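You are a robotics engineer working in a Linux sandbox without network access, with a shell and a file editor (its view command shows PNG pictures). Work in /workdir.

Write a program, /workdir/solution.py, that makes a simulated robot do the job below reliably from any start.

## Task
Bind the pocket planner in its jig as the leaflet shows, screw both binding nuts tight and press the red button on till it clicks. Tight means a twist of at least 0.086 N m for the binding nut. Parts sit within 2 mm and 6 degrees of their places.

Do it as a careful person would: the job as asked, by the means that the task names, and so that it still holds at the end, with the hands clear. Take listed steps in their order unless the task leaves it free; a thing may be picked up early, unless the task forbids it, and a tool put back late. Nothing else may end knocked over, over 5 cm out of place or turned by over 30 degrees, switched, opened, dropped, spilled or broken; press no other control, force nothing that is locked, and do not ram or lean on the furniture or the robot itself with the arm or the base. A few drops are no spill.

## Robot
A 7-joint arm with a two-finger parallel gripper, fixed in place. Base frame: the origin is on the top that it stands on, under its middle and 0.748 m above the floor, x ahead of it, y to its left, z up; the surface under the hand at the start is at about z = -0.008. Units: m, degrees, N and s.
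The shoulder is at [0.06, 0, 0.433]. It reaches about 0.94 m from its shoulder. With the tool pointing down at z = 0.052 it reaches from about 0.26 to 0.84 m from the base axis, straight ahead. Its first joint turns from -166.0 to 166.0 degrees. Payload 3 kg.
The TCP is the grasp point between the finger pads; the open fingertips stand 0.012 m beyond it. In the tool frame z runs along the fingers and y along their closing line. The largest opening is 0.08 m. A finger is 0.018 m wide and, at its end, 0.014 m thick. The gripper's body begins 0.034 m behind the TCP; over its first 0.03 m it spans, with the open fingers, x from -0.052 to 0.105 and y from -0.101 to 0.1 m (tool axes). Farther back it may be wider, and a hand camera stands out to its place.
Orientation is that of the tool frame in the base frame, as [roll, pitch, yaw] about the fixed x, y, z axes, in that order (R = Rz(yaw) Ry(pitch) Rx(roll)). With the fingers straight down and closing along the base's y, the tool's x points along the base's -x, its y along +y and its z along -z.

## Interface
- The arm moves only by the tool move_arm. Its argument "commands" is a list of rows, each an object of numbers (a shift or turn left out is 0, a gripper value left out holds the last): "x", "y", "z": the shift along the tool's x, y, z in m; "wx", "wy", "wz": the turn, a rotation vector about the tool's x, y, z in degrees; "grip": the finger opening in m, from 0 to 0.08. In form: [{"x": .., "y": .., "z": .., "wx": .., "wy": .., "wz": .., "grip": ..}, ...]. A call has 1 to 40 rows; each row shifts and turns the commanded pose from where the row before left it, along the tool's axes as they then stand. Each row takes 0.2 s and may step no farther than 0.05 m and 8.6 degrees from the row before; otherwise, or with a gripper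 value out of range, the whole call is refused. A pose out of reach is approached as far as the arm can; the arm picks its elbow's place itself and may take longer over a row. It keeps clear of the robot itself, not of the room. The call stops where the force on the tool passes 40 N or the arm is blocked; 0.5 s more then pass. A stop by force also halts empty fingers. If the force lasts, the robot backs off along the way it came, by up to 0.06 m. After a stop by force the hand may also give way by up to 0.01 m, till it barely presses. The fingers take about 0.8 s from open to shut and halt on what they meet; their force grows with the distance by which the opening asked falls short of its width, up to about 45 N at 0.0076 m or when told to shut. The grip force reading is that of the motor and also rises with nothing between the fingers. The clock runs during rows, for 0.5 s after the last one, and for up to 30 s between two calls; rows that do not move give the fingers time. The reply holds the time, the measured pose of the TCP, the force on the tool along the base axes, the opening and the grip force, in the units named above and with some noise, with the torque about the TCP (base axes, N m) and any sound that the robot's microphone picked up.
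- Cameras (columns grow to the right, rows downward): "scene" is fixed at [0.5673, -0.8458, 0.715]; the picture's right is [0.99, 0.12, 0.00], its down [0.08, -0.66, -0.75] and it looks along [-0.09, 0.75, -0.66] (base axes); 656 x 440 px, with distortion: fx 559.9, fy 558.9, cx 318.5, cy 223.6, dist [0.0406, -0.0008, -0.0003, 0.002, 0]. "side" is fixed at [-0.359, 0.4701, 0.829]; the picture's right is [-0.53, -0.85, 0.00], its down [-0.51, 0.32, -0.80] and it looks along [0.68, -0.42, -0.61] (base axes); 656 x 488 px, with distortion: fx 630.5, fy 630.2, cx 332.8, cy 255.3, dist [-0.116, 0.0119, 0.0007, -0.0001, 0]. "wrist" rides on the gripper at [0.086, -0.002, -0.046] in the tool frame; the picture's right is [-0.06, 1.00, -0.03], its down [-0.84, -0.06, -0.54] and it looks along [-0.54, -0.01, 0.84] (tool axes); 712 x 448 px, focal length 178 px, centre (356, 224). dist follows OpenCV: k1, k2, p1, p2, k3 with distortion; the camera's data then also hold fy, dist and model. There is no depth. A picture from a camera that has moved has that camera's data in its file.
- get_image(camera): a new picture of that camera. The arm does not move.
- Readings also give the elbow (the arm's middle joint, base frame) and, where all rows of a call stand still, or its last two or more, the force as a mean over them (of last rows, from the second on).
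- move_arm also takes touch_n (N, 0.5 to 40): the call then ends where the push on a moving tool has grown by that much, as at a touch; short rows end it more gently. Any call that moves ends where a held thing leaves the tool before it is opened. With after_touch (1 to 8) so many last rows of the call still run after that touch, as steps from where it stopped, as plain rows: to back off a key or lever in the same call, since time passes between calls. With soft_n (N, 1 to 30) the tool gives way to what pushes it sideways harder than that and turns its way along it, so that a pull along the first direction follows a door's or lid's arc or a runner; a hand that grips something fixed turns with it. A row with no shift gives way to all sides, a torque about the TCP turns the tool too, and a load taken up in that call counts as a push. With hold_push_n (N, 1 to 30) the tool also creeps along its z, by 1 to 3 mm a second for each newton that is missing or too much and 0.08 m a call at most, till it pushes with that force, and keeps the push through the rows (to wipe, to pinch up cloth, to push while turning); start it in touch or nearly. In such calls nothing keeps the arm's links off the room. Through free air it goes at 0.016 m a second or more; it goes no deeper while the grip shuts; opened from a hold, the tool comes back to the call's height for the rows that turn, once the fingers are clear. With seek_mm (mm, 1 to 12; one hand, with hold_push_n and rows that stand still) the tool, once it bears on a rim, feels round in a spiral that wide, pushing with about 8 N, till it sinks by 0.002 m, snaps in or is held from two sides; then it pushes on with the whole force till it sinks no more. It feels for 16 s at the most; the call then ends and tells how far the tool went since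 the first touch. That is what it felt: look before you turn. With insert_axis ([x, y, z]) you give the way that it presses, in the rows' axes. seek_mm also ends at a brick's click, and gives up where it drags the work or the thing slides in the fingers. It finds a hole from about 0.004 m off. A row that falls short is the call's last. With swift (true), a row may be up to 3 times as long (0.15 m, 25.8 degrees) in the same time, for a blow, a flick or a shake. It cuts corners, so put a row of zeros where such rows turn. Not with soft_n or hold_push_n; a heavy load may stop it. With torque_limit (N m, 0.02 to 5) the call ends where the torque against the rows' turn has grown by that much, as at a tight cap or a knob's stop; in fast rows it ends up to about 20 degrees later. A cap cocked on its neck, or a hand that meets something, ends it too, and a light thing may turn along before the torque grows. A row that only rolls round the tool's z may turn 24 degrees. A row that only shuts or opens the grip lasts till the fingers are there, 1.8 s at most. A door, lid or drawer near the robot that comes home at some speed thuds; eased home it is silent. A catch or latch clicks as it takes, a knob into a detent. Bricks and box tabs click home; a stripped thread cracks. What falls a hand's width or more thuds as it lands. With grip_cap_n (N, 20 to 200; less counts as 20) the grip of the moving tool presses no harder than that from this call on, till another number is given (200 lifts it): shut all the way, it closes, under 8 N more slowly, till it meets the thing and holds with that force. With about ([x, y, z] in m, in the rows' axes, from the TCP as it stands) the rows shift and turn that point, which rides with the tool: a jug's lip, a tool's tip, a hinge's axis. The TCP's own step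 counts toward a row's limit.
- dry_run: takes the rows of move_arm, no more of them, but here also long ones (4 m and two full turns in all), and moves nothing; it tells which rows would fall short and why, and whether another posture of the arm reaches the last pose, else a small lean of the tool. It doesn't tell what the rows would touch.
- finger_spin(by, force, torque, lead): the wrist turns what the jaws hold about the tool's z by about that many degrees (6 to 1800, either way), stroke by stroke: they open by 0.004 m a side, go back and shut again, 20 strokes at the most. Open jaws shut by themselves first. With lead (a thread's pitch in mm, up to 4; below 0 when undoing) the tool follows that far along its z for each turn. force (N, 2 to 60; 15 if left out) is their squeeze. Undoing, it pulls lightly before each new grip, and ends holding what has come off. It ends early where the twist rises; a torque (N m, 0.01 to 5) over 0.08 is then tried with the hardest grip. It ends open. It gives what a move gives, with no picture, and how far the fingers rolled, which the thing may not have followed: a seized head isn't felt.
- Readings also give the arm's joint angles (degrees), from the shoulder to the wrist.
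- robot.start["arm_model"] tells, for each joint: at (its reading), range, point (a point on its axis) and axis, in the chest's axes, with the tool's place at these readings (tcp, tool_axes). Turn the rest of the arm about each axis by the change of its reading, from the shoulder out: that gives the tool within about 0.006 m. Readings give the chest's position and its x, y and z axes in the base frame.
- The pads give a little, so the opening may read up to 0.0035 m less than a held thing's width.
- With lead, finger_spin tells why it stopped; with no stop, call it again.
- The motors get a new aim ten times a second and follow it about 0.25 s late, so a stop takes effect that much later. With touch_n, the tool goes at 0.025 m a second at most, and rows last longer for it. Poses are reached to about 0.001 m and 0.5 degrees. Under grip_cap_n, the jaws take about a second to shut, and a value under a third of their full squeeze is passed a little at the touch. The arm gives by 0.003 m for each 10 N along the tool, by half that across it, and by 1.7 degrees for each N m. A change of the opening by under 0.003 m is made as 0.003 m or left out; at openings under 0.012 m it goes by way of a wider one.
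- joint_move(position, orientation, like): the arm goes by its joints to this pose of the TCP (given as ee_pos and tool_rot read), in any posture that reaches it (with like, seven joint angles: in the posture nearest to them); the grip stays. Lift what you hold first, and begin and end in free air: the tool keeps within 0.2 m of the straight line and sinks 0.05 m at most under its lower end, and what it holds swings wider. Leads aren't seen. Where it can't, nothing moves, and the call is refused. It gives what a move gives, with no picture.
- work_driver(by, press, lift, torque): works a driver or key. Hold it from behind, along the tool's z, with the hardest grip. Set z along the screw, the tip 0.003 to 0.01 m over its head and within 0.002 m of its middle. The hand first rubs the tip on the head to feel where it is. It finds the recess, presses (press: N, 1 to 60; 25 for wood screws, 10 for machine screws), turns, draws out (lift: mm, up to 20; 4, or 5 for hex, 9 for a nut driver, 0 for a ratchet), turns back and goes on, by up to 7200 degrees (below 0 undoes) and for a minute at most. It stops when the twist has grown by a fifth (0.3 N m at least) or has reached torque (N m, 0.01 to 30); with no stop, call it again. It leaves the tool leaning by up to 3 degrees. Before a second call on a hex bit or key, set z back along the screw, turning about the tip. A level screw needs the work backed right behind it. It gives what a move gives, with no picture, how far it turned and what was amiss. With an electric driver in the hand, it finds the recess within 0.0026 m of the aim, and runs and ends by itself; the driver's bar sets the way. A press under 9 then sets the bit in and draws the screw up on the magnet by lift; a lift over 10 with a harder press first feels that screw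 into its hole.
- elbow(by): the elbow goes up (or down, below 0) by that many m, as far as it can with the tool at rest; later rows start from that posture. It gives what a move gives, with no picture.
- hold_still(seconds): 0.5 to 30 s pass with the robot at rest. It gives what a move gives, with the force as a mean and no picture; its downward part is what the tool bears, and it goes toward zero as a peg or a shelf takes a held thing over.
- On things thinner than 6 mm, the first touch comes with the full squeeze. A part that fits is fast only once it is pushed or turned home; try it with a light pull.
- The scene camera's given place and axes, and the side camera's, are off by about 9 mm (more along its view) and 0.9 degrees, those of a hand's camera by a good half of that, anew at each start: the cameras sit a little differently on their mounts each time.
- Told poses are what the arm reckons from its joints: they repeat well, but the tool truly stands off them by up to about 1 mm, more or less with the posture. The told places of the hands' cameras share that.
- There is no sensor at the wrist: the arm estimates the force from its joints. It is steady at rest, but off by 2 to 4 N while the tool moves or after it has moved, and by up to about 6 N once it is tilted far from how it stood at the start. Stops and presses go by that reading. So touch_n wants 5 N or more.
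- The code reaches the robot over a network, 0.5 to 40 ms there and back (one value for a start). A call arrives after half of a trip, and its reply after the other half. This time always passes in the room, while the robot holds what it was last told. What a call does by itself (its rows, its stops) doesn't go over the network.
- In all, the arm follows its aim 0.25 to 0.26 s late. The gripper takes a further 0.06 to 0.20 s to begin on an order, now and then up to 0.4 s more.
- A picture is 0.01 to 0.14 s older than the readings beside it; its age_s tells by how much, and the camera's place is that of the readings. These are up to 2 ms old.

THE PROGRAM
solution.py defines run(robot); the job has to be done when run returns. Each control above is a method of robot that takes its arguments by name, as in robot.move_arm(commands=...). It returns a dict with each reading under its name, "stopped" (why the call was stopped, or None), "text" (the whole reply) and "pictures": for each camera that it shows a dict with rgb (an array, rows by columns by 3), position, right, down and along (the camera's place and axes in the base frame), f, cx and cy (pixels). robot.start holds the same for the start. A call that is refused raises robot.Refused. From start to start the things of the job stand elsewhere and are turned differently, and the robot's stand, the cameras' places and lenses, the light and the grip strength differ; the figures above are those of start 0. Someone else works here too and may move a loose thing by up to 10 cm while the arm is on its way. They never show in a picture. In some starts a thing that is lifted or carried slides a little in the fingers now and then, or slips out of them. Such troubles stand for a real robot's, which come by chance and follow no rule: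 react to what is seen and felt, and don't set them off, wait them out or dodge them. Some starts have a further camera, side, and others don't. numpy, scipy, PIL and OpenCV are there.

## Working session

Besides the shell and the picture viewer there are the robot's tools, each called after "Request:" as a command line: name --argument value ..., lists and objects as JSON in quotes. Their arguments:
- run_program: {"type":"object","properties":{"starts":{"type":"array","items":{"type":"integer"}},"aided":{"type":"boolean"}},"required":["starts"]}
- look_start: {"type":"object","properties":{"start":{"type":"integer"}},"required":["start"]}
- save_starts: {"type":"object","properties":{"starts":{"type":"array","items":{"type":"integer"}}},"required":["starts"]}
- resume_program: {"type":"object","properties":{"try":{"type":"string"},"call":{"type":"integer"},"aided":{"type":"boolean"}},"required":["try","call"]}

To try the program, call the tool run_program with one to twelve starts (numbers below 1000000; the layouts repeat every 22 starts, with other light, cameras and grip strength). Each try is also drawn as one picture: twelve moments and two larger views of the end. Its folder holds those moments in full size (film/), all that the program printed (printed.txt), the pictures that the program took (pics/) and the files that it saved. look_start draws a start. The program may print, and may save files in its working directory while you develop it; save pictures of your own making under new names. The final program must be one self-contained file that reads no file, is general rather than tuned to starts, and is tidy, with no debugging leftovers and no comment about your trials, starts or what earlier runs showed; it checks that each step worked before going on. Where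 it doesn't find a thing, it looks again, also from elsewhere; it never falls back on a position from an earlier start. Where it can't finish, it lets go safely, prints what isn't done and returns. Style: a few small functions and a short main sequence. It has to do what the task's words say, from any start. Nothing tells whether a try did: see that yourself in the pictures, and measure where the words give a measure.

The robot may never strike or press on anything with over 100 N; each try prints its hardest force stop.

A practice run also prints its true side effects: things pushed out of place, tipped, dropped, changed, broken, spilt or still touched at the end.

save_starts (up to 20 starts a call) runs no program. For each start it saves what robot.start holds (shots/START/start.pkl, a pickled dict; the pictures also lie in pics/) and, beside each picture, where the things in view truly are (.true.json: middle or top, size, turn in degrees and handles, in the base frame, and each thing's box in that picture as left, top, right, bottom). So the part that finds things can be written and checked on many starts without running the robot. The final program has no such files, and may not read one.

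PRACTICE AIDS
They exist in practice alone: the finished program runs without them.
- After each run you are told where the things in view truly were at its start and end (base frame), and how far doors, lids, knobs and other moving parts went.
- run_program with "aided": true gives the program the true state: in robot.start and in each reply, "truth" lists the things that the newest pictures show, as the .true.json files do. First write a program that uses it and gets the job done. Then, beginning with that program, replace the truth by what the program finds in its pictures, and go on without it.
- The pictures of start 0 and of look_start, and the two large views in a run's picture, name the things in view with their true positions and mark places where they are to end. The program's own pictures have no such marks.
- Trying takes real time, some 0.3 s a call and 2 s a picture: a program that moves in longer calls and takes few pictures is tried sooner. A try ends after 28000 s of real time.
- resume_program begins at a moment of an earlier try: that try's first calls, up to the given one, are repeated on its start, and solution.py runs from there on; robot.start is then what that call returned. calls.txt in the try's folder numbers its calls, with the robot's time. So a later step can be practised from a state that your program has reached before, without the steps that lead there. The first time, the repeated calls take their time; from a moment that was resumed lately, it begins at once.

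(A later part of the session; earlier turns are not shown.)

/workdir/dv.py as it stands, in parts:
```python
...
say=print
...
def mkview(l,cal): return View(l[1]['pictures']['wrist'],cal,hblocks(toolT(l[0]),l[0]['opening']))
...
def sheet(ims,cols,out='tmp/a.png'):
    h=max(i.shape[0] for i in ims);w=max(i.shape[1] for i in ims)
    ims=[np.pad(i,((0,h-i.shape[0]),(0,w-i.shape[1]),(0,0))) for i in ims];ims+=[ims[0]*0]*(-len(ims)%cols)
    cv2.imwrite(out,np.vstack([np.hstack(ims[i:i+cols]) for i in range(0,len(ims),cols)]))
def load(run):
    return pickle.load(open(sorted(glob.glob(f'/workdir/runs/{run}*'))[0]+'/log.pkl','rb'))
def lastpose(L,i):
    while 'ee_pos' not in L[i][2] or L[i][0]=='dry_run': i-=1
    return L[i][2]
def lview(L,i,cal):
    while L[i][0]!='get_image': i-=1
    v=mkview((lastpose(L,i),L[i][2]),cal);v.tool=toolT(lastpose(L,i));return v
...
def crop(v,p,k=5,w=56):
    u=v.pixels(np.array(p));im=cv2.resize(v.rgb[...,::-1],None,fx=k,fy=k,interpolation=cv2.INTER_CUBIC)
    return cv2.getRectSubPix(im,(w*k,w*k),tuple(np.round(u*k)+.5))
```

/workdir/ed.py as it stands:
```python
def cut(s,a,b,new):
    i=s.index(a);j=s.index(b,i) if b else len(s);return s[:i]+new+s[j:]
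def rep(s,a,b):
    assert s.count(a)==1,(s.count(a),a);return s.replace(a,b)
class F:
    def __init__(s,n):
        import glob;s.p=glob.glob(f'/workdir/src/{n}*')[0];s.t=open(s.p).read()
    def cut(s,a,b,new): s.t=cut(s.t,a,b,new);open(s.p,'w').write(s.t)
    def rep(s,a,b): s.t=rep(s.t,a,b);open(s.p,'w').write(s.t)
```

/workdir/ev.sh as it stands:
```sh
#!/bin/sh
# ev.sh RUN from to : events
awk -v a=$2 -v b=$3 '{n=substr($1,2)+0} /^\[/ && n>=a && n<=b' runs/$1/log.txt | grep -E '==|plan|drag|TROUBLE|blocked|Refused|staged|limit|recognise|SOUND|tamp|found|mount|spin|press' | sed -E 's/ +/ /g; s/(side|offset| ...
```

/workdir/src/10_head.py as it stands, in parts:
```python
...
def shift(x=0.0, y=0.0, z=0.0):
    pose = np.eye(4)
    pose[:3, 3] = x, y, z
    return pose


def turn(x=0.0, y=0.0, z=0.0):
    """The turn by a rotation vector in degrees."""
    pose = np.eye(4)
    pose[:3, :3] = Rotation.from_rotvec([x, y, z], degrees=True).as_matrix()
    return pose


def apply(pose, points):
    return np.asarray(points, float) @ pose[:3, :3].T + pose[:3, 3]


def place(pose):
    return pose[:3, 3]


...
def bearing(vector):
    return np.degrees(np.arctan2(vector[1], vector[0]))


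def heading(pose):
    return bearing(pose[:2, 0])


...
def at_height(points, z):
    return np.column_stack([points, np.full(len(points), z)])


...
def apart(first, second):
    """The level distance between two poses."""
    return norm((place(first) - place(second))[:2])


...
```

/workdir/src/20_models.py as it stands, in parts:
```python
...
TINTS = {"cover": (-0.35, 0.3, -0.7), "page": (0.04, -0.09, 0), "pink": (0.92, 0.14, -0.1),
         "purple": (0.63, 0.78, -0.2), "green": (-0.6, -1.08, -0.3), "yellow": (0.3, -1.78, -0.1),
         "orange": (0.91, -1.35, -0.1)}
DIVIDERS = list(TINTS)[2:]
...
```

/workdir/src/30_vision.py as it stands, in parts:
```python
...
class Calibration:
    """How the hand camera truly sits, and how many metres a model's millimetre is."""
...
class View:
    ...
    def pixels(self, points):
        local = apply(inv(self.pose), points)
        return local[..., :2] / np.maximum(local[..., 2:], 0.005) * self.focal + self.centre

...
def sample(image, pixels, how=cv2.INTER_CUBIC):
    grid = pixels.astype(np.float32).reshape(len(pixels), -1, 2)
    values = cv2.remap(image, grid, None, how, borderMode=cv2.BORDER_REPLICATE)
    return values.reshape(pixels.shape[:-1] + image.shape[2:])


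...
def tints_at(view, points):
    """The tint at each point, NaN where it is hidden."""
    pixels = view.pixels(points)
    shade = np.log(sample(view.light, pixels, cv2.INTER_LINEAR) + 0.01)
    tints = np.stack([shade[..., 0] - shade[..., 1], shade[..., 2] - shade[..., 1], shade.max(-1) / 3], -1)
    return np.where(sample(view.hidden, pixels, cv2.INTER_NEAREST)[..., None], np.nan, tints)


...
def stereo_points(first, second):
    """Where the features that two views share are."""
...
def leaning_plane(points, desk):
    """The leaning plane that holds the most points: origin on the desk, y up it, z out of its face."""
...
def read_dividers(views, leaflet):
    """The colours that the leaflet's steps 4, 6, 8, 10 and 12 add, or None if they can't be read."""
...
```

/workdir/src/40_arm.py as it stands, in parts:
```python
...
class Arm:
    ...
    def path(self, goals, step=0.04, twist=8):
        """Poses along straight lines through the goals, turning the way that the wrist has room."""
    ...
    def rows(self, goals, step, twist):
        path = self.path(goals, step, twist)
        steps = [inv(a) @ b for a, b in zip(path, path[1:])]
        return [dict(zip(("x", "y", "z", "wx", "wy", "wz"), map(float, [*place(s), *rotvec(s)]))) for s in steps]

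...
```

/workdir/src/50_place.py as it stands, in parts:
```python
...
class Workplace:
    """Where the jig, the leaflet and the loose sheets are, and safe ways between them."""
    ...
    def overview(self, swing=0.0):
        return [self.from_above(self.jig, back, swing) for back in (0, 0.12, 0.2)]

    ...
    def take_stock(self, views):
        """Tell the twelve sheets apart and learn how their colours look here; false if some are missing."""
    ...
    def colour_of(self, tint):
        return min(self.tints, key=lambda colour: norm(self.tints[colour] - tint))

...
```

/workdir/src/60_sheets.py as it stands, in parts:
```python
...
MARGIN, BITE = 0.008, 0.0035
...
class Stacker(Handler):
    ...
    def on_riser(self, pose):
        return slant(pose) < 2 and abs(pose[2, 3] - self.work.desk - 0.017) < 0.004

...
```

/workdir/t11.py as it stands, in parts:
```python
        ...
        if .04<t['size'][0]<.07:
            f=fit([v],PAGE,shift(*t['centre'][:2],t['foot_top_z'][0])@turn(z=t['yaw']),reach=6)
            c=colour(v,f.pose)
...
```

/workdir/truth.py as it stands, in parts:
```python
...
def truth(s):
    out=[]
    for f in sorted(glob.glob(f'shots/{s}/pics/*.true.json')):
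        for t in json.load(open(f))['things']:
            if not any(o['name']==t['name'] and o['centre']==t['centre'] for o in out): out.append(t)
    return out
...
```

View /workdir/tmp/a.png

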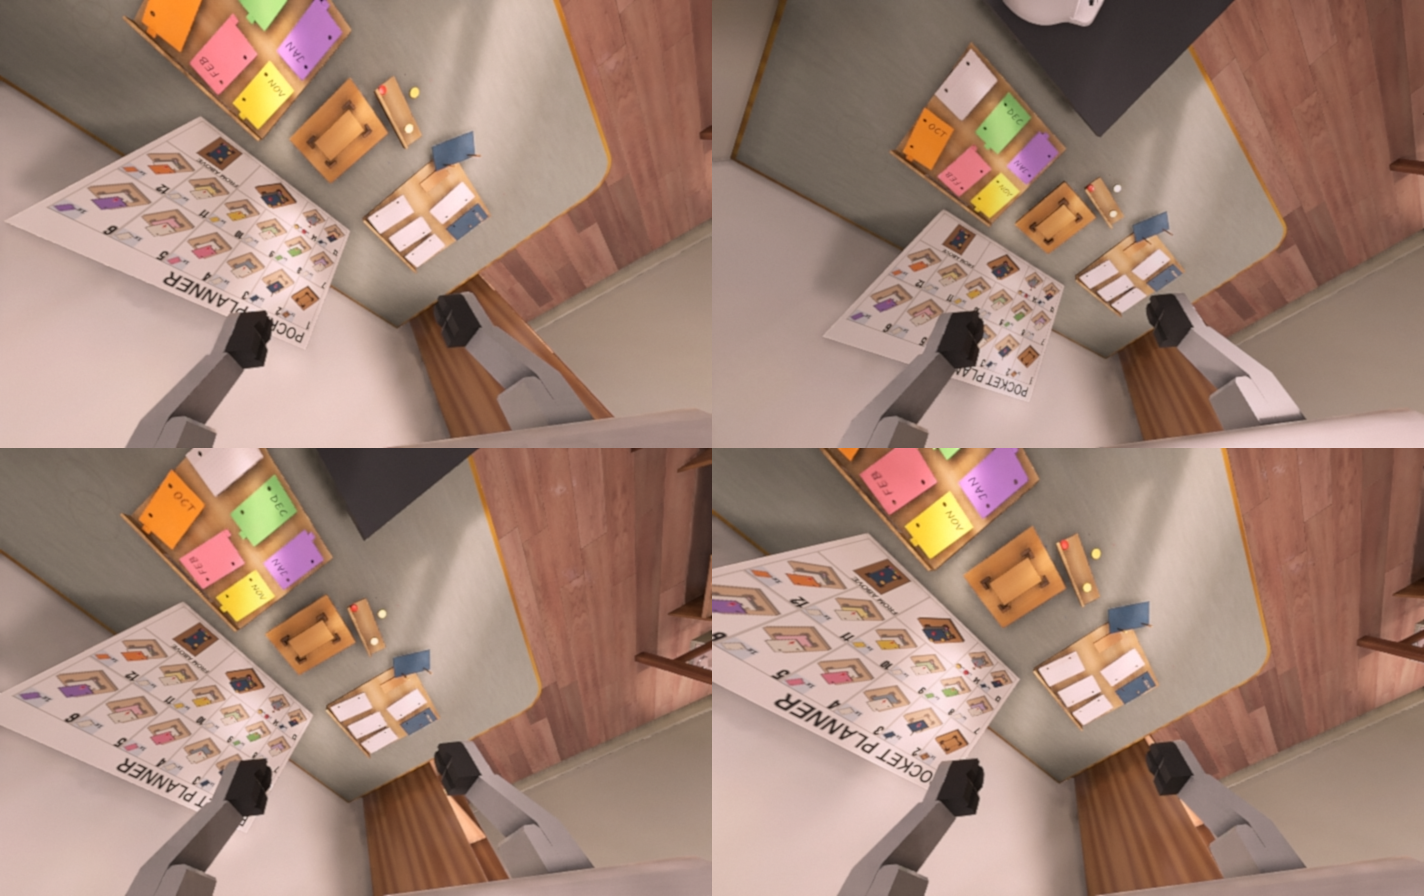

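```bash
cd /workdir && cat >> dv.py <<'E'
def calwork(run):
    st=eval([l for l in open(f'/workdir/runs/{run}/log.txt') if '] CAL' in l][0].split('CAL ')[1])
    class A: calibration=Calibration()
    w=Workplace(A);w.jig,w.leaflet,w.seat,A.calibration.mount=map(np.array,st[:4]);A.calibration.mm=st[4];return w
def logidx(run,key): return [int(l[1:l.index(']')]) for l in open(f'/workdir/runs/{run}/log.txt') if l[0]=='[' and key in l]
E
python3 - <<'E'
from dv import *
D={};ims=[]
for r in sorted(os.path.basename(p) for p in glob.glob('runs/02[79]*')):
    L=load(r);w=calwork(r);c=w.arm.calibration;a=logidx(r,' cal ')[-1];b=logidx(r,'CAL')[0];e=logidx(r,'== back')[0]
    g=lambda a,b:[({k:lastpose(L,i)[k] for k in('ee_pos','tool_rot','opening')},L[i][2]) for i in range(a,b) if L[i][0]=='get_image']
    D[r]=dict(cal=g(1,a),over=g(a,b),fit=g(b,e))
    if r[9:] in('1','5','17','21'):
      for l in D[r]['over'][:3]:
        v=mkview(l,c);X,Y=np.meshgrid(np.arange(-.32,.32,.0014),np.arange(.33,.09,-.0014))
        ims.append(sample(v.rgb,v.pixels(apply(w.leaflet,np.stack([X,Y,0*X],-1))))[...,::-1])
pickle.dump(D,open('tmp/D.pkl','wb'));sheet(ims,3)
E
```

```text
(no output)
```

View /workdir/tmp/a.png

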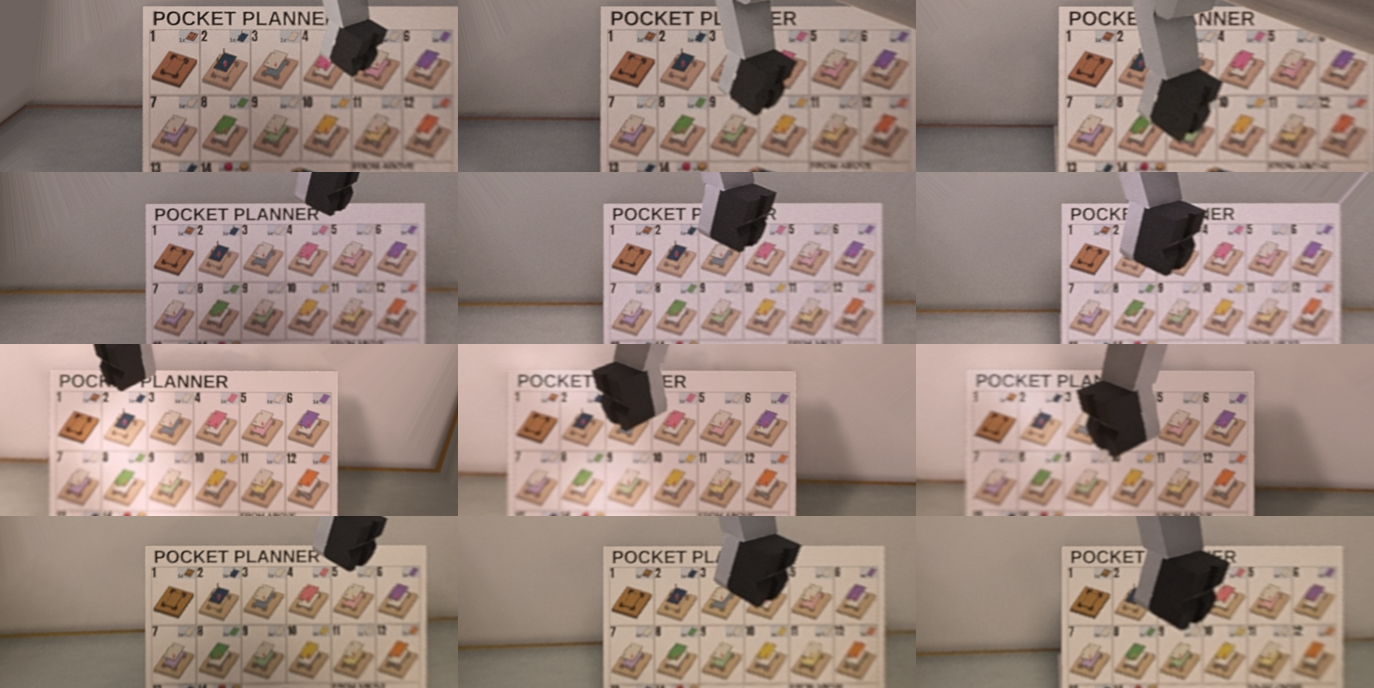

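```bash
cd /workdir
python3 - <<'E'
from ed import F
f=F('30')
f.cut('def read_dividers(',None,'''def read_dividers(views, leaflet):
    """The colours that the leaflet's steps 4, 6, 8, 10 and 12 add, or None if they can't be read."""
    steps = np.array([(0, 0.243), (0.142, 0.243), (-0.142, 0.154), (0, 0.154), (0.142, 0.154)])
    patches = (steps[:, None] + list(product((-0.005, 0, 0.005), repeat=2))).reshape(-1, 2)
    paper = apply(leaflet, at_height(list(product(np.arange(-0.1, 0.1, 0.01), np.arange(0.1, 0.28, 0.01))), 0))
    whites = [np.nanmedian(tints_at(view, paper), 0) for view in views]
    inks, readings = hue(np.array([TINTS[colour] for colour in DIVIDERS])), {}
    for size, y in product(np.arange(0.8, 1.21, 0.025), np.arange(-0.012, 0.013, 0.004)):
        points = apply(leaflet, [at_height(patches * size + (x, y), 0) for x in np.arange(-0.2, 0.2, 0.004)])
        hues = hue(np.array([tints_at(view, points) - white for view, white in zip(views, whites)]))
        costs = norm(hues.reshape(len(views), -1, 5, 9, 1, 2) - inks, axis=-1).mean(3)
        for cost in np.nan_to_num(costs, nan=1).min(0):
            cells, order = linear_sum_assignment(cost)
            readings[tuple(order)] = min(readings.get(tuple(order), np.inf), cost[cells, order].mean())
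    best, second = sorted(readings, key=readings.get)[:2]
    say('read', readings[best], readings[second], np.array(best), np.array(second))
    return [DIVIDERS[index] for index in best] if readings[best] < min(0.35, 0.8 * readings[second]) else None


''')
f.rep('''def sheet_tint(view, pose):''','''def hue(tints):
    """The direction of a tint away from grey; shorter than 1 only for a pale tint."""
    return tints[..., :2] / np.maximum(norm(tints[..., :2], axis=-1, keepdims=True), 0.6)


def sheet_tint(view, pose):''')
E
cat > tmp/mkD.py <<'E'
from dv import *
import re
D={}
for p in sorted(glob.glob('runs/02[0-9]*')+glob.glob('runs/03*')+glob.glob('runs/015*')):
    r=os.path.basename(p)
    if not os.path.exists(p+'/log.txt') or not logidx(r,' stock ') or not logidx(r,' cal '): continue
    txt=open(p+'/log.txt').read();L=load(r)
    m=list(re.finditer(r'cal (\S+) \[(.*?)\] \[(.*?)\] \[(.*?)\]',txt))[-1];g=[np.array(x.split(),float) for x in m.groups()]
    a=logidx(r,' cal ')[-1];b=logidx(r,' stock ')[-1];e=(logidx(r,'== back')+[len(L)])[0]
    G=lambda a,b:[({k:lastpose(L,i)[k] for k in('ee_pos','tool_rot','opening')},L[i][2]) for i in range(a,b) if L[i][0]=='get_image']
    D[int(r[9:])]=dict(run=r,mm=g[0][0]/1e3,mount=shift(*g[2]/1e3)@turn(*g[3]),jig=shift(*g[1]/1e3),over=G(a,b),fit=G(b,e))
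pickle.dump(D,open('tmp/D.pkl','wb'));print({k:(v['run'][:3],len(v['over']),len(v['fit'])) for k,v in D.items()})
E
python3 - < tmp/mkD.py
cat >> dv.py <<'E'
def dwork(d):
    class A: calibration=Calibration()
    A.calibration.mm,A.calibration.mount=d['mm'],d['mount'];w=Workplace(A);w.jig=d['jig'];return w
def leaf(w,views):
    points = np.vstack([stereo_points(*pair) for pair in zip(views, views[1:])])
    points = points[(points[:, 2] > w.desk + 0.05) & (norm(points - place(w.jig), axis=1) < 0.5)]
    w.leaflet=leaning_plane(points, w.desk);return w.leaflet
E
python3 - <<'E'
from dv import *
D=pickle.load(open('tmp/D.pkl','rb'))
for s,d in sorted(D.items()):
    w=dwork(d)
    for k in range(0,len(d['over']),3):
        V=[mkview(l,w.arm.calibration) for l in d['over'][k:k+3]];l=leaf(w,V);t=time.time();print(s,end=' ');o=read_dividers(V,l)
print(time.time()-t)
E
```

```text
{14: ('023', 3, 0), 19: ('029', 3, 7), 9: ('015', 3, 0), 20: ('027', 3, 7), 0: ('029', 3, 7), 1: ('029', 3, 7), 11: ('025', 3, 0), 12: ('027', 3, 7), 17: ('029', 9, 7), 2: ('029', 3, 7), 21: ('029', 6, 7), 4: ('029', 3, 7), 6: ('029', 3, 7), 16: ('029', 3, 7), 5: ('029', 3, 7)}
0 read 0.08208911229237538 0.3513580474289373 [0 1 2 3 4] [1 0 4 2 3]
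1 read 0.3434647483508676 0.38724912499680647 [0 1 2 3 4] [4 1 2 3 0]
2 read 0.1646741267574634 0.34932406733799704 [0 1 2 3 4] [1 0 4 2 3]
4 read 0.10135559134297134 0.37455805414374377 [0 1 2 3 4] [1 0 4 2 3]
5 read 0.09262021892351897 0.3514765708384757 [0 1 2 3 4] [1 0 4 2 3]
6 read 0.0572096471239637 0.2731483313647374 [0 1 2 3 4] [1 0 4 2 3]
9 read 0.19573540545754733 0.44726802317855824 [0 1 2 3 4] [1 0 4 2 3]
11 read 0.12101173394379772 0.3567109607604439 [0 1 2 3 4] [1 0 4 2 3]
12 read 0.2195098519127719 0.4177641074985935 [0 1 2 3 4] [1 0 4 2 3]
14 read 0.1830804297344401 0.4533928490257592 [0 1 2 3 4] [1 0 4 2 3]
16 read 0.16955470056361177 0.37020282908669017 [0 1 2 3 4] [1 0 4 2 3]
17 read 0.16408025502966356 0.31122125412543045 [0 1 2 3 4] [1 0 4 2 3]
17 read 0.17934182485638833 0.3175496622553566 [0 1 2 3 4] [1 0 4 2 3]
17 read 0.15648632342353172 0.30324875043747396 [0 1 2 3 4] [1 0 4 2 3]
19 read 0.17854776815814483 0.3875009787919836 [0 1 2 3 4] [1 0 4 2 3]
20 read 0.13330440334544114 0.34060617217316436 [0 1 2 3 4] [1 0 4 2 3]
21 read 0.127045890684032 0.2915711767329709 [0 1 2 3 4] [1 0 4 2 3]
21 read 0.11685237066813783 0.3150774651615863 [0 1 2 3 4] [1 0 4 2 3]
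0.6256380081176758
```

```bash
cd /workdir && python3 - <<'E'
from dv import *
D=pickle.load(open('tmp/D.pkl','rb'))
steps = np.array([(0, 0.243), (0.142, 0.243), (-0.142, 0.154), (0, 0.154), (0.142, 0.154),(-0.142,0.243),(-0.213,0.235)])
patches = (steps[:, None] + list(product((-0.005, 0, 0.005), repeat=2))).reshape(-1, 2)
inks=hue(np.array([TINTS[c] for c in DIVIDERS]));print([round(bearing(i)) for i in inks]);ims=[]
for s,d in sorted(D.items()):
    w=dwork(d);views=[mkview(l,w.arm.calibration) for l in d['over'][:3]];leaflet=leaf(w,views)
    paper = apply(leaflet, at_height(list(product(np.arange(-0.1, 0.1, 0.01), np.arange(0.1, 0.28, 0.01))), 0))
    whites = [np.nanmedian(tints_at(view, paper), 0) for view in views];best=(9,)
    for size, y in product(np.arange(0.8, 1.21, 0.025), np.arange(-0.024, 0.025, 0.004)):
        xs=np.arange(-0.2, 0.2, 0.004)
        points = apply(leaflet, [at_height(patches * size + (x, y), 0) for x in xs])
        T=np.array([tints_at(view, points) - white for view, white in zip(views, whites)]).reshape(3,-1,7,9,3)
        c=np.nan_to_num(norm(hue(T[:,:,:5])-inks[:,None],axis=-1).mean(3),nan=1).min(0);i=c.mean(1).argmin()
        if c[i].mean()<best[0]: best=(c[i].mean(),size,xs[i],y,c[i],np.nanmedian(T[:,i],(0,2)),points[i])
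    print(s,np.array(best[:4]),best[4].round(2),[(round(bearing(t)),round(float(norm(t[:2])),1)) if np.isfinite(t[0]) else None for t in best[5]],whites[0][0,:2].round(2))
    if s in(1,12):
        im=views[2].rgb[...,::-1].copy()
        for u in views[2].pixels(best[6]): cv2.circle(im,tuple(np.round(u).astype(int)),0,(255,0,0))
        ims.append(im)
sheet(ims,2)
E
```

```text
[9, 51, -119, -80, -56]Traceback (most recent call last):
  File "<stdin>", line 16, in <module>
IndexError: too many indices for array: array is 1-dimensional, but 2 were indexed
```

View /workdir/tmp/a.png

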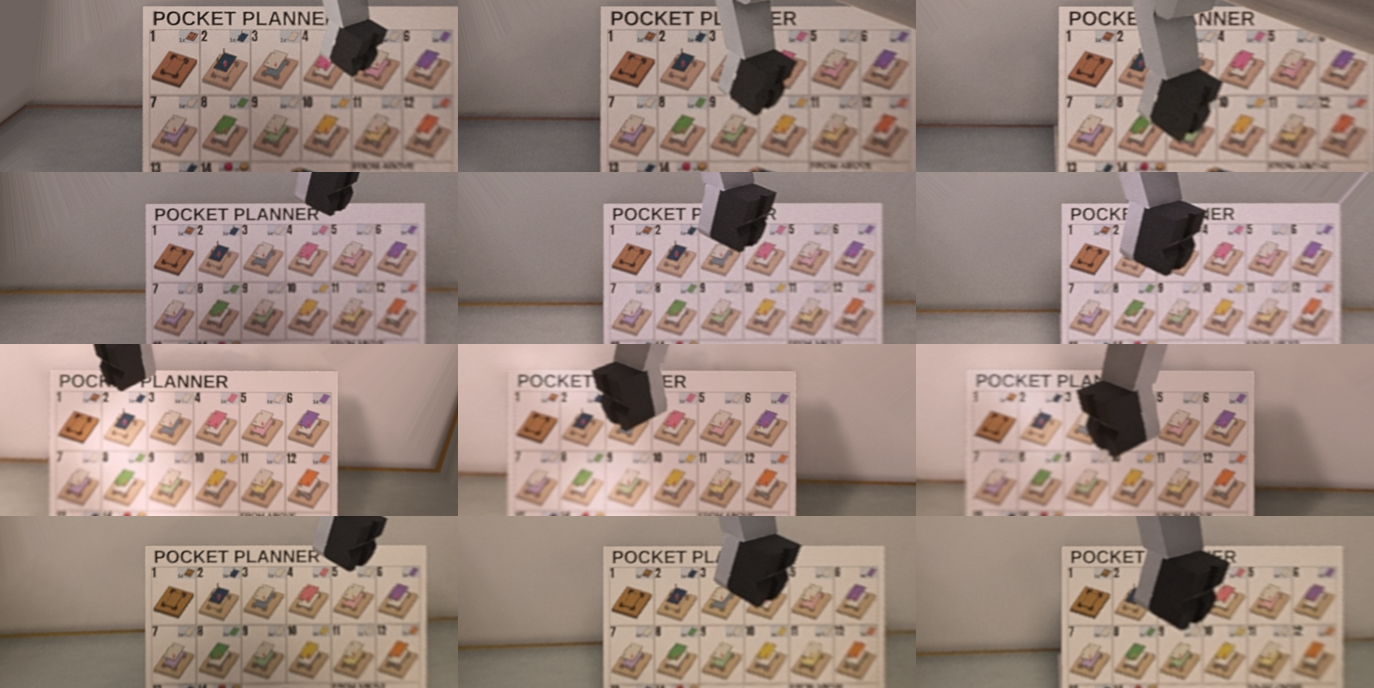

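```bash
cd /workdir && python3 - <<'E' 2>&1 | grep -v -i warn
from dv import *
D=pickle.load(open('tmp/D.pkl','rb'))
steps = np.array([(0, 0.243), (0.142, 0.243), (-0.142, 0.154), (0, 0.154), (0.142, 0.154),(-0.142,0.243)])
patches = (steps[:, None] + list(product((-0.005, 0, 0.005), repeat=2))).reshape(-1, 2)
inks=hue(np.array([TINTS[c] for c in DIVIDERS]))
for s,d in sorted(D.items()):
    w=dwork(d);views=[mkview(l,w.arm.calibration) for l in d['over'][:3]];leaflet=leaf(w,views)
    paper = apply(leaflet, at_height(list(product(np.arange(-0.1, 0.1, 0.01), np.arange(0.1, 0.28, 0.01))), 0))
    whites = [np.nanmedian(tints_at(view, paper), 0) for view in views];best=(9,)
    for size, y in product(np.arange(0.8, 1.21, 0.025), np.arange(-0.024, 0.025, 0.004)):
        xs=np.arange(-0.2, 0.2, 0.004)
        points = apply(leaflet, [at_height(patches * size + (x, y), 0) for x in xs])
        T=np.array([tints_at(view, points) - white for view, white in zip(views, whites)]).reshape(3,-1,6,9,3)
        c=np.nan_to_num(norm(hue(T[:,:,:5])-inks[:,None],axis=-1).mean(3),nan=1).min(0);i=c.mean(1).argmin()
        if c[i].mean()<best[0]: best=(c[i].mean(),size,xs[i],y,c[i],np.nanmedian(T[:,i],(0,2)),points[i])
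    print(s,'%.2f %.2f %.2f %.3f'%best[:4],(best[4]*100).astype(int),' '.join('%d/%.1f'%(bearing(t),norm(t[:2])) if np.isfinite(t[0]) else '-' for t in best[5]))
E
```

```text
0 0.08 1.03 0.09 -0.004 [ 3 13 14  2  7] 10/1.0 59/1.0 -131/1.0 -82/1.6 -51/1.3 111/0.6
1 0.34 0.98 0.14 0.008 [33 19 37 23 57] 25/1.2 64/1.1 -124/0.7 -68/1.1 -22/1.0 125/0.3
2 0.16 0.95 0.00 0.004 [18 17  8  6 30] 20/1.1 59/1.1 -124/1.1 -77/1.4 -37/1.3 92/0.4
4 0.10 0.98 0.07 0.004 [ 2 15 18  1 11] 9/1.0 56/1.0 -131/1.0 -81/1.5 -49/1.3 114/0.6
5 0.09 0.90 0.11 0.004 [ 5  9 17  1 13] 6/1.0 55/0.9 -129/0.9 -81/1.4 -48/1.2 100/0.4
6 0.06 0.98 -0.02 0.008 [ 2  9 11  1  3] 10/1.0 56/1.1 -124/1.1 -82/1.7 -54/1.6 102/0.4
9 0.20 0.95 0.08 0.008 [24 17  4 12 39] 23/1.2 63/1.0 -120/1.2 -73/1.4 -33/1.3 126/0.6
11 0.12 1.00 0.02 0.008 [ 7 13 20  2 16] 13/1.1 60/1.1 -127/0.9 -80/1.5 -47/1.5 97/0.4
12 0.22 1.00 0.15 -0.004 [16 32 19 10 30] 16/0.9 60/0.7 -129/1.0 -79/1.2 -39/0.8 118/0.5
14 0.18 0.98 0.10 0.008 [24 13  3  9 39] 23/1.2 60/1.1 -121/1.3 -74/1.5 -35/1.4 130/0.6
16 0.17 0.98 0.08 0.012 [10 12 12  8 40] 15/1.0 54/0.8 -124/0.9 -75/1.1 -35/0.9 108/0.4
17 0.16 0.88 0.09 0.008 [18  7  7  9 39] 20/1.0 57/1.0 -118/1.0 -75/1.2 -33/1.1 117/0.3
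19 0.18 0.95 0.04 0.004 [16 18 13  6 34] 19/1.1 62/1.0 -122/1.0 -77/1.3 -36/1.0 123/0.6
20 0.13 0.98 -0.00 0.004 [13 16 12  3 20] 17/1.1 60/1.1 -126/1.1 -79/1.6 -45/1.5 93/0.5
21 0.13 0.90 0.00 0.004 [12 13  8  5 23] 15/1.1 58/1.0 -119/1.0 -78/1.4 -42/1.4 70/0.4
```

```bash
cd /workdir && cat > tmp/tint.py <<'E'
from dv import *
import warnings;warnings.simplefilter('ignore')
D=pickle.load(open('tmp/D.pkl','rb'));out={}
for s,d in sorted(D.items()):
    w=dwork(d);L=load(d['run']);R=[];b=logidx(d['run'],' stock ')[-1];a=logidx(d['run'],' cal ')[-1]
    for i in range(a,min(len(L),560)):
        if L[i][0]!='get_image': continue
        v=lview(L,i,w.arm.calibration);T=[t for t in L[i][2]['truth'] if t['name'].split()[-1] in('divider','block','cover')]
        instack=[t for t in T if norm(np.array(t['centre'][:2])-place(w.jig)[:2])<.02]
        for t in T:
            if t in instack and (t is not max(instack,key=lambda t:t['foot_top_z'][0])) or t['tilt']>3: continue
            p=shift(*t['centre'][:2],t['foot_top_z'][0])@turn(z=t['yaw'])
            if i>b and apart(p,v.pose)>.12: continue
            face = at_height(list(product(range(-12, 21, 4), range(-36, 37, 6))), 2) * w.mm
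            x=tints_at(v,apply(p,face));x=x[np.isfinite(x[:,0])]
            if len(x)>60: R.append((i<b,t['name'].split()[0].replace('back','cover').replace('front','cover'),x))
    out[s]=R
pickle.dump(out,open('tmp/tints.pkl','wb'))
E
python3 - < tmp/tint.py; python3 - <<'E'
from dv import *
O=pickle.load(open('tmp/tints.pkl','rb'))
def mk(k): return lambda x: np.c_[x[:,:2]/np.sqrt(k*k+(x[:,:2]**2).sum(1,keepdims=True)),x[:,2]]
for name,f in (('raw',lambda x:x),('k.5',mk(.5)),('k1',mk(1))):
    M=[];P=[];A={}
    for s,R in O.items():
        ref={c:np.mean([np.median(f(x),0) for o,cc,x in R if o and cc==c],0) for c in TINTS}
        for c in ref: A.setdefault(c,[]).append(ref[c])
        for o,c,x in R:
            t=np.median(f(x),0);P.append(np.percentile(norm((f(x)-t)[:,:2],axis=1),70))
            d={k:norm(t-v) for k,v in ref.items()};own=d.pop(c);k=min(d,key=d.get);M.append((round(float(own/d[k]),2),s,c,k))
    M.sort(reverse=True);print(name,len(M),'wrong',sum(m[0]>1 for m in M),'>.7',sum(m[0]>.7 for m in M),M[:8],'patchy',np.percentile(P,[50,90,99,100]))
    if name!='raw': print({c:(np.mean(a,0).round(2).tolist(),round(float(norm(np.array(a)-np.mean(a,0),axis=1).max()),2)) for c,a in A.items()})
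E
```

```text
raw 1804 wrong 16 >.7 180 [(1.15, 20, 'page', 'cover'), (1.11, 20, 'page', 'cover'), (1.1, 20, 'page', 'cover'), (1.09, 20, 'page', 'cover'), (1.09, 20, 'page', 'cover'), (1.08, 20, 'page', 'cover'), (1.08, 20, 'page', 'cover'), (1.07, 20, 'page', 'cover')] patchy [0.049 0.131 0.325 0.596]
k.5 1804 wrong 27 >.7 318 [(1.48, 9, 'cover', 'page'), (1.4, 9, 'cover', 'page'), (1.37, 9, 'cover', 'page'), (1.35, 9, 'cover', 'page'), (1.33, 9, 'cover', 'page'), (1.33, 9, 'cover', 'page'), (1.3, 9, 'cover', 'page'), (1.29, 9, 'cover', 'page')] patchy [0.033 0.121 0.244 0.324]
{'cover': ([-0.4399999976158142, 0.4699999988079071, -0.7200000286102295], 0.33), 'page': ([0.15000000596046448, -0.23000000417232513, -0.10000000149011612], 0.4), 'pink': ([0.8700000047683716, 0.12999999523162842, -0.10999999940395355], 0.32), 'purple': ([0.550000011920929, 0.6800000071525574, -0.25], 0.33), 'green': ([-0.4399999976158142, -0.8100000023841858, -0.30000001192092896], 0.27), 'yellow': ([0.1599999964237213, -0.9399999976158142, -0.11999999731779099], 0.21), 'orange': ([0.5299999713897705, -0.7799999713897705, -0.10999999940395355], 0.38)}
k1 1804 wrong 23 >.7 306 [(1.21, 20, 'page', 'cover'), (1.17, 20, 'page', 'cover'), (1.16, 20, 'page', 'cover'), (1.15, 20, 'page', 'cover'), (1.15, 20, 'page', 'cover'), (1.14, 20, 'page', 'cover'), (1.14, 20, 'page', 'cover'), (1.13, 20, 'page', 'cover')] patchy [0.026 0.077 0.149 0.215]
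{'cover': ([-0.2800000011920929, 0.28999999165534973, -0.7200000286102295], 0.3), 'page': ([0.07999999821186066, -0.11999999731779099, -0.10000000149011612], 0.22), 'pink': ([0.6899999976158142, 0.10999999940395355, -0.10999999940395355], 0.26), 'purple': ([0.4399999976158142, 0.5400000214576721, -0.25], 0.3), 'green': ([-0.3700000047683716, -0.6800000071525574, -0.30000001192092896], 0.23), 'yellow': ([0.15000000596046448, -0.8600000143051147, -0.11999999731779099], 0.2), 'orange': ([0.4699999988079071, -0.7099999785423279, -0.10999999940395355], 0.34)}
```

```bash
cd /workdir && python3 - <<'E'
from dv import *
from collections import Counter
np.set_printoptions(precision=2)
O=pickle.load(open('tmp/tints.pkl','rb'))
for s,R in O.items():
    print(s,*[(lambda a:'%s %s %s'%(c[0],a.min(0),a.max(0)))(np.array([np.median(x,0) for o,cc,x in R if cc==c])) for c in('page','cover')])
def mk(k,b): return lambda x: np.c_[x[:,:2]/np.sqrt(k*k+(x[:,:2]**2).sum(1,keepdims=True)),b(x[:,2])]
for name,f in (('k1',mk(1,lambda z:z)),('k2',mk(2,lambda z:z/2)),('k1sq',mk(1,lambda z:-z*z)),('k1.5sq',mk(1.5,lambda z:-z*z)),('k1tanh',mk(1,lambda z:.3*np.tanh((z+.6)/.2)))):
    M=[]
    for s,R in O.items():
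        ref={c:np.mean([np.median(f(x),0) for o,cc,x in R if o and cc==c],0) for c in TINTS}
        for o,c,x in R:
            t=np.median(f(x),0);d={k:norm(t-v) for k,v in ref.items()};own=d.pop(c);k=min(d,key=d.get);M.append((own/d[k],s,c,k))
    print(name,'wrong',dict(Counter(m[2:] for m in M if m[0]>1)),'>.7',dict(Counter(m[2:] for m in M if m[0]>.7)))
E
```

```text
0 p [-0.15 -0.27 -0.65] [0.03 0.02 0.  ] c [-0.49  0.03 -1.24] [-0.15  0.43 -0.54]
1 p [ 0.04 -0.29 -0.83] [ 0.24 -0.02 -0.01] c [-0.36  0.35 -0.8 ] [-0.32  0.38 -0.6 ]
2 p [ 0.11 -0.31 -0.71] [ 0.23 -0.08 -0.05] c [-0.21  0.13 -1.3 ] [-0.02  0.35 -0.66]
4 p [ 0.01 -0.29 -0.69] [ 0.18 -0.19  0.  ] c [-0.41  0.02 -1.24] [-0.08  0.21 -0.71]
5 p [ 0.22 -0.28 -0.79] [ 0.29 -0.15 -0.04] c [-0.23  0.06 -1.22] [ 0.03  0.32 -0.66]
6 p [-0.03 -0.37 -0.6 ] [ 0.11 -0.07  0.  ] c [-0.55  0.07 -1.13] [-0.16  0.42 -0.42]
9 p [ 0.   -0.36 -0.34] [ 0.58 -0.01  0.  ] c [-0.27 -0.07 -1.12] [ 0.19  0.29 -0.61]
11 p [-0.03 -0.23 -0.47] [ 0.07 -0.03 -0.09] c [-0.41  0.08 -1.38] [-0.08  0.43 -0.75]
12 p [-0.11 -0.26 -0.74] [-0.01 -0.13 -0.03] c [-0.5   0.1  -1.29] [-0.16  0.44 -0.68]
14 p [ 0.   -0.33 -0.49] [ 0.21 -0.09  0.  ] c [-0.43 -0.05 -1.18] [ 0.07  0.3  -0.75]
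16 p [ 0.05 -0.4  -0.73] [ 0.16 -0.26 -0.08] c [-0.49 -0.   -1.12] [-0.09  0.27 -0.71]
17 p [-0.03 -0.11 -0.57] [ 0.36  0.08 -0.02] c [-0.28  0.17 -1.16] [ 0.06  0.48 -0.66]
19 p [ 0.06 -0.28 -0.74] [ 0.15 -0.19 -0.05] c [-0.36  0.13 -1.22] [-0.11  0.42 -0.75]
20 p [ 0.03 -0.12 -0.72] [0.3  0.06 0.  ] c [-0.29  0.23 -1.24] [-0.05  0.51 -0.49]
21 p [ 0.22 -0.16 -0.51] [0.45 0.01 0.  ] c [-0.3   0.14 -1.14] [ 0.05  0.34 -0.49]
k1 wrong {('purple', 'cover'): 2, ('page', 'cover'): 21} >.7 {('page', 'cover'): 96, ('purple', 'cover'): 29, ('green', 'cover'): 11, ('yellow', 'orange'): 50, ('orange', 'yellow'): 23, ('page', 'orange'): 33, ('pink', 'purple'): 33, ('page', 'green'): 2, ('cover', 'page'): 11, ('page', 'pink'): 7, ('green', 'page'): 4, ('orange', 'page'): 8, ('orange', 'pink'): 1, ('green', 'yellow'): 4}
k2 wrong {('page', 'cover'): 18} >.7 {('page', 'cover'): 98, ('purple', 'cover'): 23, ('green', 'cover'): 3, ('yellow', 'orange'): 37, ('orange', 'yellow'): 3, ('pink', 'purple'): 23, ('cover', 'page'): 12}
k1sq wrong {('purple', 'cover'): 11, ('green', 'cover'): 3, ('cover', 'page'): 9} >.7 {('cover', 'page'): 37, ('page', 'cover'): 31, ('purple', 'cover'): 27, ('green', 'yellow'): 14, ('green', 'cover'): 17, ('yellow', 'orange'): 35, ('orange', 'yellow'): 9, ('page', 'orange'): 7, ('cover', 'purple'): 5, ('purple', 'pink'): 6, ('pink', 'purple'): 23, ('page', 'pink'): 2}
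k1.5sq wrong {('purple', 'cover'): 27, ('green', 'cover'): 15, ('page', 'cover'): 25, ('pink', 'cover'): 1, ('cover', 'page'): 2} >.7 {('cover', 'page'): 31, ('page', 'cover'): 103, ('purple', 'cover'): 39, ('pink', 'purple'): 26, ('pink', 'page'): 1, ('pink', 'cover'): 2, ('green', 'cover'): 35, ('yellow', 'orange'): 37, ('orange', 'yellow'): 11, ('cover', 'purple'): 6, ('purple', 'pink'): 1, ('orange', 'page'): 1, ('cover', 'green'): 4, ('green', 'yellow'): 4}
k1tanh wrong {('cover', 'page'): 12} >.7 {('purple', 'cover'): 13, ('green', 'yellow'): 12, ('yellow', 'orange'): 32, ('orange', 'yellow'): 7, ('page', 'cover'): 11, ('page', 'orange'): 7, ('purple', 'pink'): 20, ('pink', 'purple'): 13, ('cover', 'page'): 22, ('page', 'pink'): 2}
```

```bash
cd /workdir && python3 - <<'E'
from dv import *
from collections import Counter
O=pickle.load(open('tmp/tints.pkl','rb'))
for wt in .3,.45,.6,.75:
    M=[];P=[];f=lambda x:x*[1,1,wt]
    for s,R in O.items():
        ref={c:np.mean([np.median(f(x),0) for o,cc,x in R if o and cc==c],0) for c in TINTS}
        for o,c,x in R:
            t=np.median(f(x),0);d={k:norm(t-v) for k,v in ref.items()};own=d.pop(c);k=min(d,key=d.get);M.append((own/d[k],s,c,k));P.append(np.percentile(norm((x-t)[:,:2],axis=1),70)/(1+norm(t[:2])))
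    print(wt,'max %.2f'%max(M)[0],max(M)[1:],'>.8',dict(Counter('-'.join(m[2:]) for m in M if m[0]>.8)))
print(np.percentile(P,[90,99,99.9,100]))
for c in TINTS: print(c,np.mean([np.median(x,0) for R in O.values() for o,cc,x in R if o and cc==c],0).round(2),end='; ')
E
```

```text
0.3 max 2.76 (9, 'cover', 'page') >.8 {'cover-page': 48, 'yellow-orange': 8, 'pink-purple': 1}
0.45 max 1.91 (9, 'cover', 'page') >.8 {'cover-page': 31, 'yellow-orange': 9, 'pink-purple': 1}
0.6 max 1.46 (9, 'cover', 'page') >.8 {'yellow-orange': 12, 'cover-page': 15, 'pink-purple': 1}
0.75 max 1.19 (9, 'cover', 'page') >.8 {'yellow-orange': 19, 'cover-page': 12, 'pink-purple': 1, 'page-cover': 12}
[0.081 0.146 0.18  0.195]
cover [-0.32  0.32 -0.73]; page [ 0.1  -0.1  -0.09]; pink [ 1.04  0.2  -0.11]; purple [ 0.66  0.81 -0.25]; green [-0.58 -1.11 -0.29]; yellow [ 0.33 -1.83 -0.11]; orange [ 1.   -1.44 -0.11]; 
```

```bash
cd /workdir && python3 - <<'E'
from ed import F
f=F('20')
f.cut('# Rough tints','Part = ','''# Rough tints: log of red / green, log of blue / green, a quarter of the log of brightness.
TINTS = {"cover": (-0.3, 0.3, -0.55), "page": (0.1, -0.1, -0.05), "pink": (1.05, 0.2, -0.1),
         "purple": (0.65, 0.8, -0.2), "green": (-0.6, -1.1, -0.2), "yellow": (0.3, -1.8, -0.1),
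         "orange": (1.0, -1.45, -0.1)}
DIVIDERS = list(TINTS)[2:]
# The directions of those tints, in degrees, as the leaflet prints them.
INKS = {"pink": 16, "purple": 59, "green": -124, "yellow": -77, "orange": -40, "cover": 110}
''')
f=F('30')
f.rep("shade.max(-1) / 3]","shade.max(-1) / 4]")
f.cut('def hue(tints)','def sheet_tint','')
f.rep("axis=1), 70)","axis=1), 70) / (1 + norm(tint[:2]))")
f.rep("patchy < 0.25","patchy < 0.2")
f.rep('''        free = sample(hidden, view.pixels(apply(frame, edges[:, :3])), cv2.INTER_NEAREST) == 0
        rows.append(at_height(edges[free], number))
''','''        if len(edges):
            edges = edges[sample(hidden, view.pixels(apply(frame, edges[:, :3])), cv2.INTER_NEAREST) == 0]
        rows.append(at_height(edges, number))
''')
f.cut('def read_dividers(',None,'''def read_dividers(views, leaflet):
    """The colours that steps 4, 6, 8, 10 and 12 add after the cover of step 2, or None if they can't be read."""
    steps = np.array([(0, 0.248), (0.142, 0.248), (-0.142, 0.159), (0, 0.159), (0.142, 0.159), (-0.142, 0.248)])
    patches = (steps[:, None] + list(product((-0.005, 0, 0.005), repeat=2))).reshape(-1, 2)
    paper = apply(leaflet, at_height(list(product(np.arange(-0.1, 0.1, 0.01), np.arange(0.1, 0.28, 0.01))), 0))
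    whites = [np.nanmedian(tints_at(view, paper), 0) for view in views]
    inks, readings = np.exp(1j * np.radians(list(INKS.values()))), {}
    for size, y in product(np.arange(0.8, 1.21, 0.025), np.arange(-0.012, 0.013, 0.004)):
        points = apply(leaflet, [at_height(patches * size + (x, y), 0) for x in np.arange(-0.2, 0.25, 0.004)])
        hues = np.array([tints_at(view, points) - white for view, white in zip(views, whites)]) @ [1, 1j, 0]
        costs = abs((hues / np.maximum(abs(hues), 0.8)).reshape(len(views), -1, 6, 9, 1) - inks).mean(3)
        for cost in np.nan_to_num(costs, nan=1).min(0):
            order = tuple(linear_sum_assignment(cost[:5, :5])[1])
            readings[order] = min(readings.get(order, 1), cost[range(6), [*order, 5]].mean())
    order = min(readings, key=readings.get)
    best, second = sorted([*readings.values(), 1])[:2]
    say('read', round(best, 2), round(second, 2), np.array(order))
    return [DIVIDERS[index] for index in order] if best < min(0.4, second - 0.1) else None


''')
f=F('50')
f.rep('''        self.loose = sorted(((colour''','''        if any(found.detail < 0.35 for _, found, _ in chosen[2:]):
            return False
        self.loose = sorted(((colour''')
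f.rep('''    def colour_of(self, tint):
        return min(self.tints, key=lambda colour: norm(self.tints[colour] - tint))''','''    def colours_of(self, tint):
        """The colours that a tint may stand for."""
        gaps = {colour: norm(known - tint) for colour, known in self.tints.items()}
        return [colour for colour in gaps if gaps[colour] <= 1.2 * min(gaps.values())]''')
f.rep('''        for swing in 0, 10, -10:
            views = self.overview(swing)
            points = np.vstack([stereo_points(*pair) for pair in zip(views, views[1:])])''','''        views = []
        for swing in 0, 10, -10, 5:
            views += self.overview(swing)
            points = np.vstack([stereo_points(*pair) for pair in zip(views[-3:], views[-2:])])''')
f=F('60')
f.rep("others = [pose for _, pose in work.loose if pose is not expected and self.on_riser(pose)]",'''others = [pose for colour, pose in work.loose if pose is not expected and colour != "cover" and self.on_riser(pose)]''')
f.rep("work.colour_of(sheet_tint(view, found.pose)[0]) == sheet.colour):","sheet.colour in work.colours_of(sheet_tint(view, found.pose)[0])):")
f.rep('''                        work.loose = [entry for entry in work.loose if entry[1] is not expected]''','''                        taken = min(work.loose, key=lambda entry: (entry[0] != sheet.colour, apart(entry[1], pose)))
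                        work.loose = [entry for entry in work.loose if entry is not taken]''')
f.rep("[(work.colour_of(tint), found.pose) for found, tint in seen]","[(colour, found.pose) for found, tint in seen for colour in work.colours_of(tint)]")
f.rep('''        colour = work.colour_of(sheet_tint(view, found.pose)[0])
        if found.body < 0.78 or colour != sheet.colour or norm(place(miss)[:2]) > 0.004 or abs(heading(miss)) > 3:
            return False
''','''        tint = self.tops[top] = sheet_tint(view, found.pose)[0]
        say('    change', norm(tint - self.tops[work.stack]))
        if found.body < 0.78 or norm(place(miss)[:2]) > 0.004 or abs(heading(miss)) > 3:
            return False
        if sheet.colour not in work.colours_of(tint) or norm(tint - self.tops[work.stack]) < 0.25:
            return False
''')
f.rep("self.spare, self.opening = [], 56 * work.mm + MARGIN","self.spare, self.tops, self.opening = [], {0: np.inf}, 56 * work.mm + MARGIN")
E
python3 - <<'E' 2>&1 | cut -c1-150
from dv import *
import dv
D=pickle.load(open('tmp/D.pkl','rb'))
for s,d in sorted(D.items()):
    w=dwork(d)
    V=[mkview(l,w.arm.calibration) for l in d['over'][:3]];l=leaf(w,V);dv.say=lambda *a:print(s,*a,end=' ');o=read_dividers(V,l);dv.say=lambda *a:print('seen',a[1],end=' ')
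    ok=w.take_stock(V);T=[t for l in d['over'][:3] for t in l[1]['truth']]
    print(ok,ok and round(1e3*max(min(norm(place(p)[:2]-t['centre'][:2]) for t in T if c in t['name'] and 'button' not in t['name']) for c,p in w.loose)))
E
```

```text
/workdir/src/30_vision.py:264: RuntimeWarning: invalid value encountered in divide
  costs = abs((hues / np.maximum(abs(hues), 0.8)).reshape(len(views), -1, 6, 9, 1) - inks).mean(3)
0 read 0.17 0.47 [0 1 2 3 4] seen 13 True 5
1 read 0.39 0.61 [0 1 2 3 4] seen 12 True 6
2 read 0.17 0.45 [0 1 2 3 4] seen 12 True 21
4 read 0.18 0.48 [0 1 2 3 4] seen 13 True 7
5 read 0.19 0.48 [0 1 2 3 4] seen 12 True 6
6 read 0.19 0.43 [0 1 2 3 4] seen 12 True 4
9 read 0.19 0.51 [0 1 2 3 4] seen 13 True 5
11 read 0.17 0.46 [0 1 2 3 4] seen 12 True 9
12 read 0.28 0.48 [0 1 2 3 4] seen 12 True 5
14 read 0.17 0.5 [0 1 2 3 4] seen 14 True 6
16 read 0.18 0.48 [0 1 2 3 4] seen 13 True 6
17 read 0.19 0.45 [0 1 2 3 4] seen 13 True 5
19 read 0.16 0.47 [0 1 2 3 4] seen 13 True 8
20 read 0.16 0.44 [0 1 2 3 4] seen 12 True 10
21 read 0.18 0.43 [0 1 2 3 4] seen 12 True 11
```

```bash
cd /workdir && python3 - <<'E'
from ed import F
f=F('30')
f.rep("hues = np.array([tints_at(view, points) - white for view, white in zip(views, whites)]) @ [1, 1j, 0]","hues = np.nan_to_num([tints_at(view, points) - white for view, white in zip(views, whites)]) @ [1, 1j, 0]")
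f.rep("np.nan_to_num(costs, nan=1).min(0)","costs.min(0)")
E
python3 - <<'E'
from dv import *
D=pickle.load(open('tmp/D.pkl','rb'));ims=[]
for s,d in sorted(D.items()):
    if len(d['fit'])<7: continue
    w=dwork(d);V=[mkview(l,w.arm.calibration) for l in d['fit']]
    T=[t for t in d['fit'][0][1]['truth'] if t['name'] in('binding nut','cover button')]
    for k,t in enumerate(T[:3]):
        ims+=[crop(V[j],t['centre'],2,48) for j in ((0,1+2*k,2+2*k) if k<2 else (5,))]
sheet(ims,14)
E
```

```text
(no output)
```

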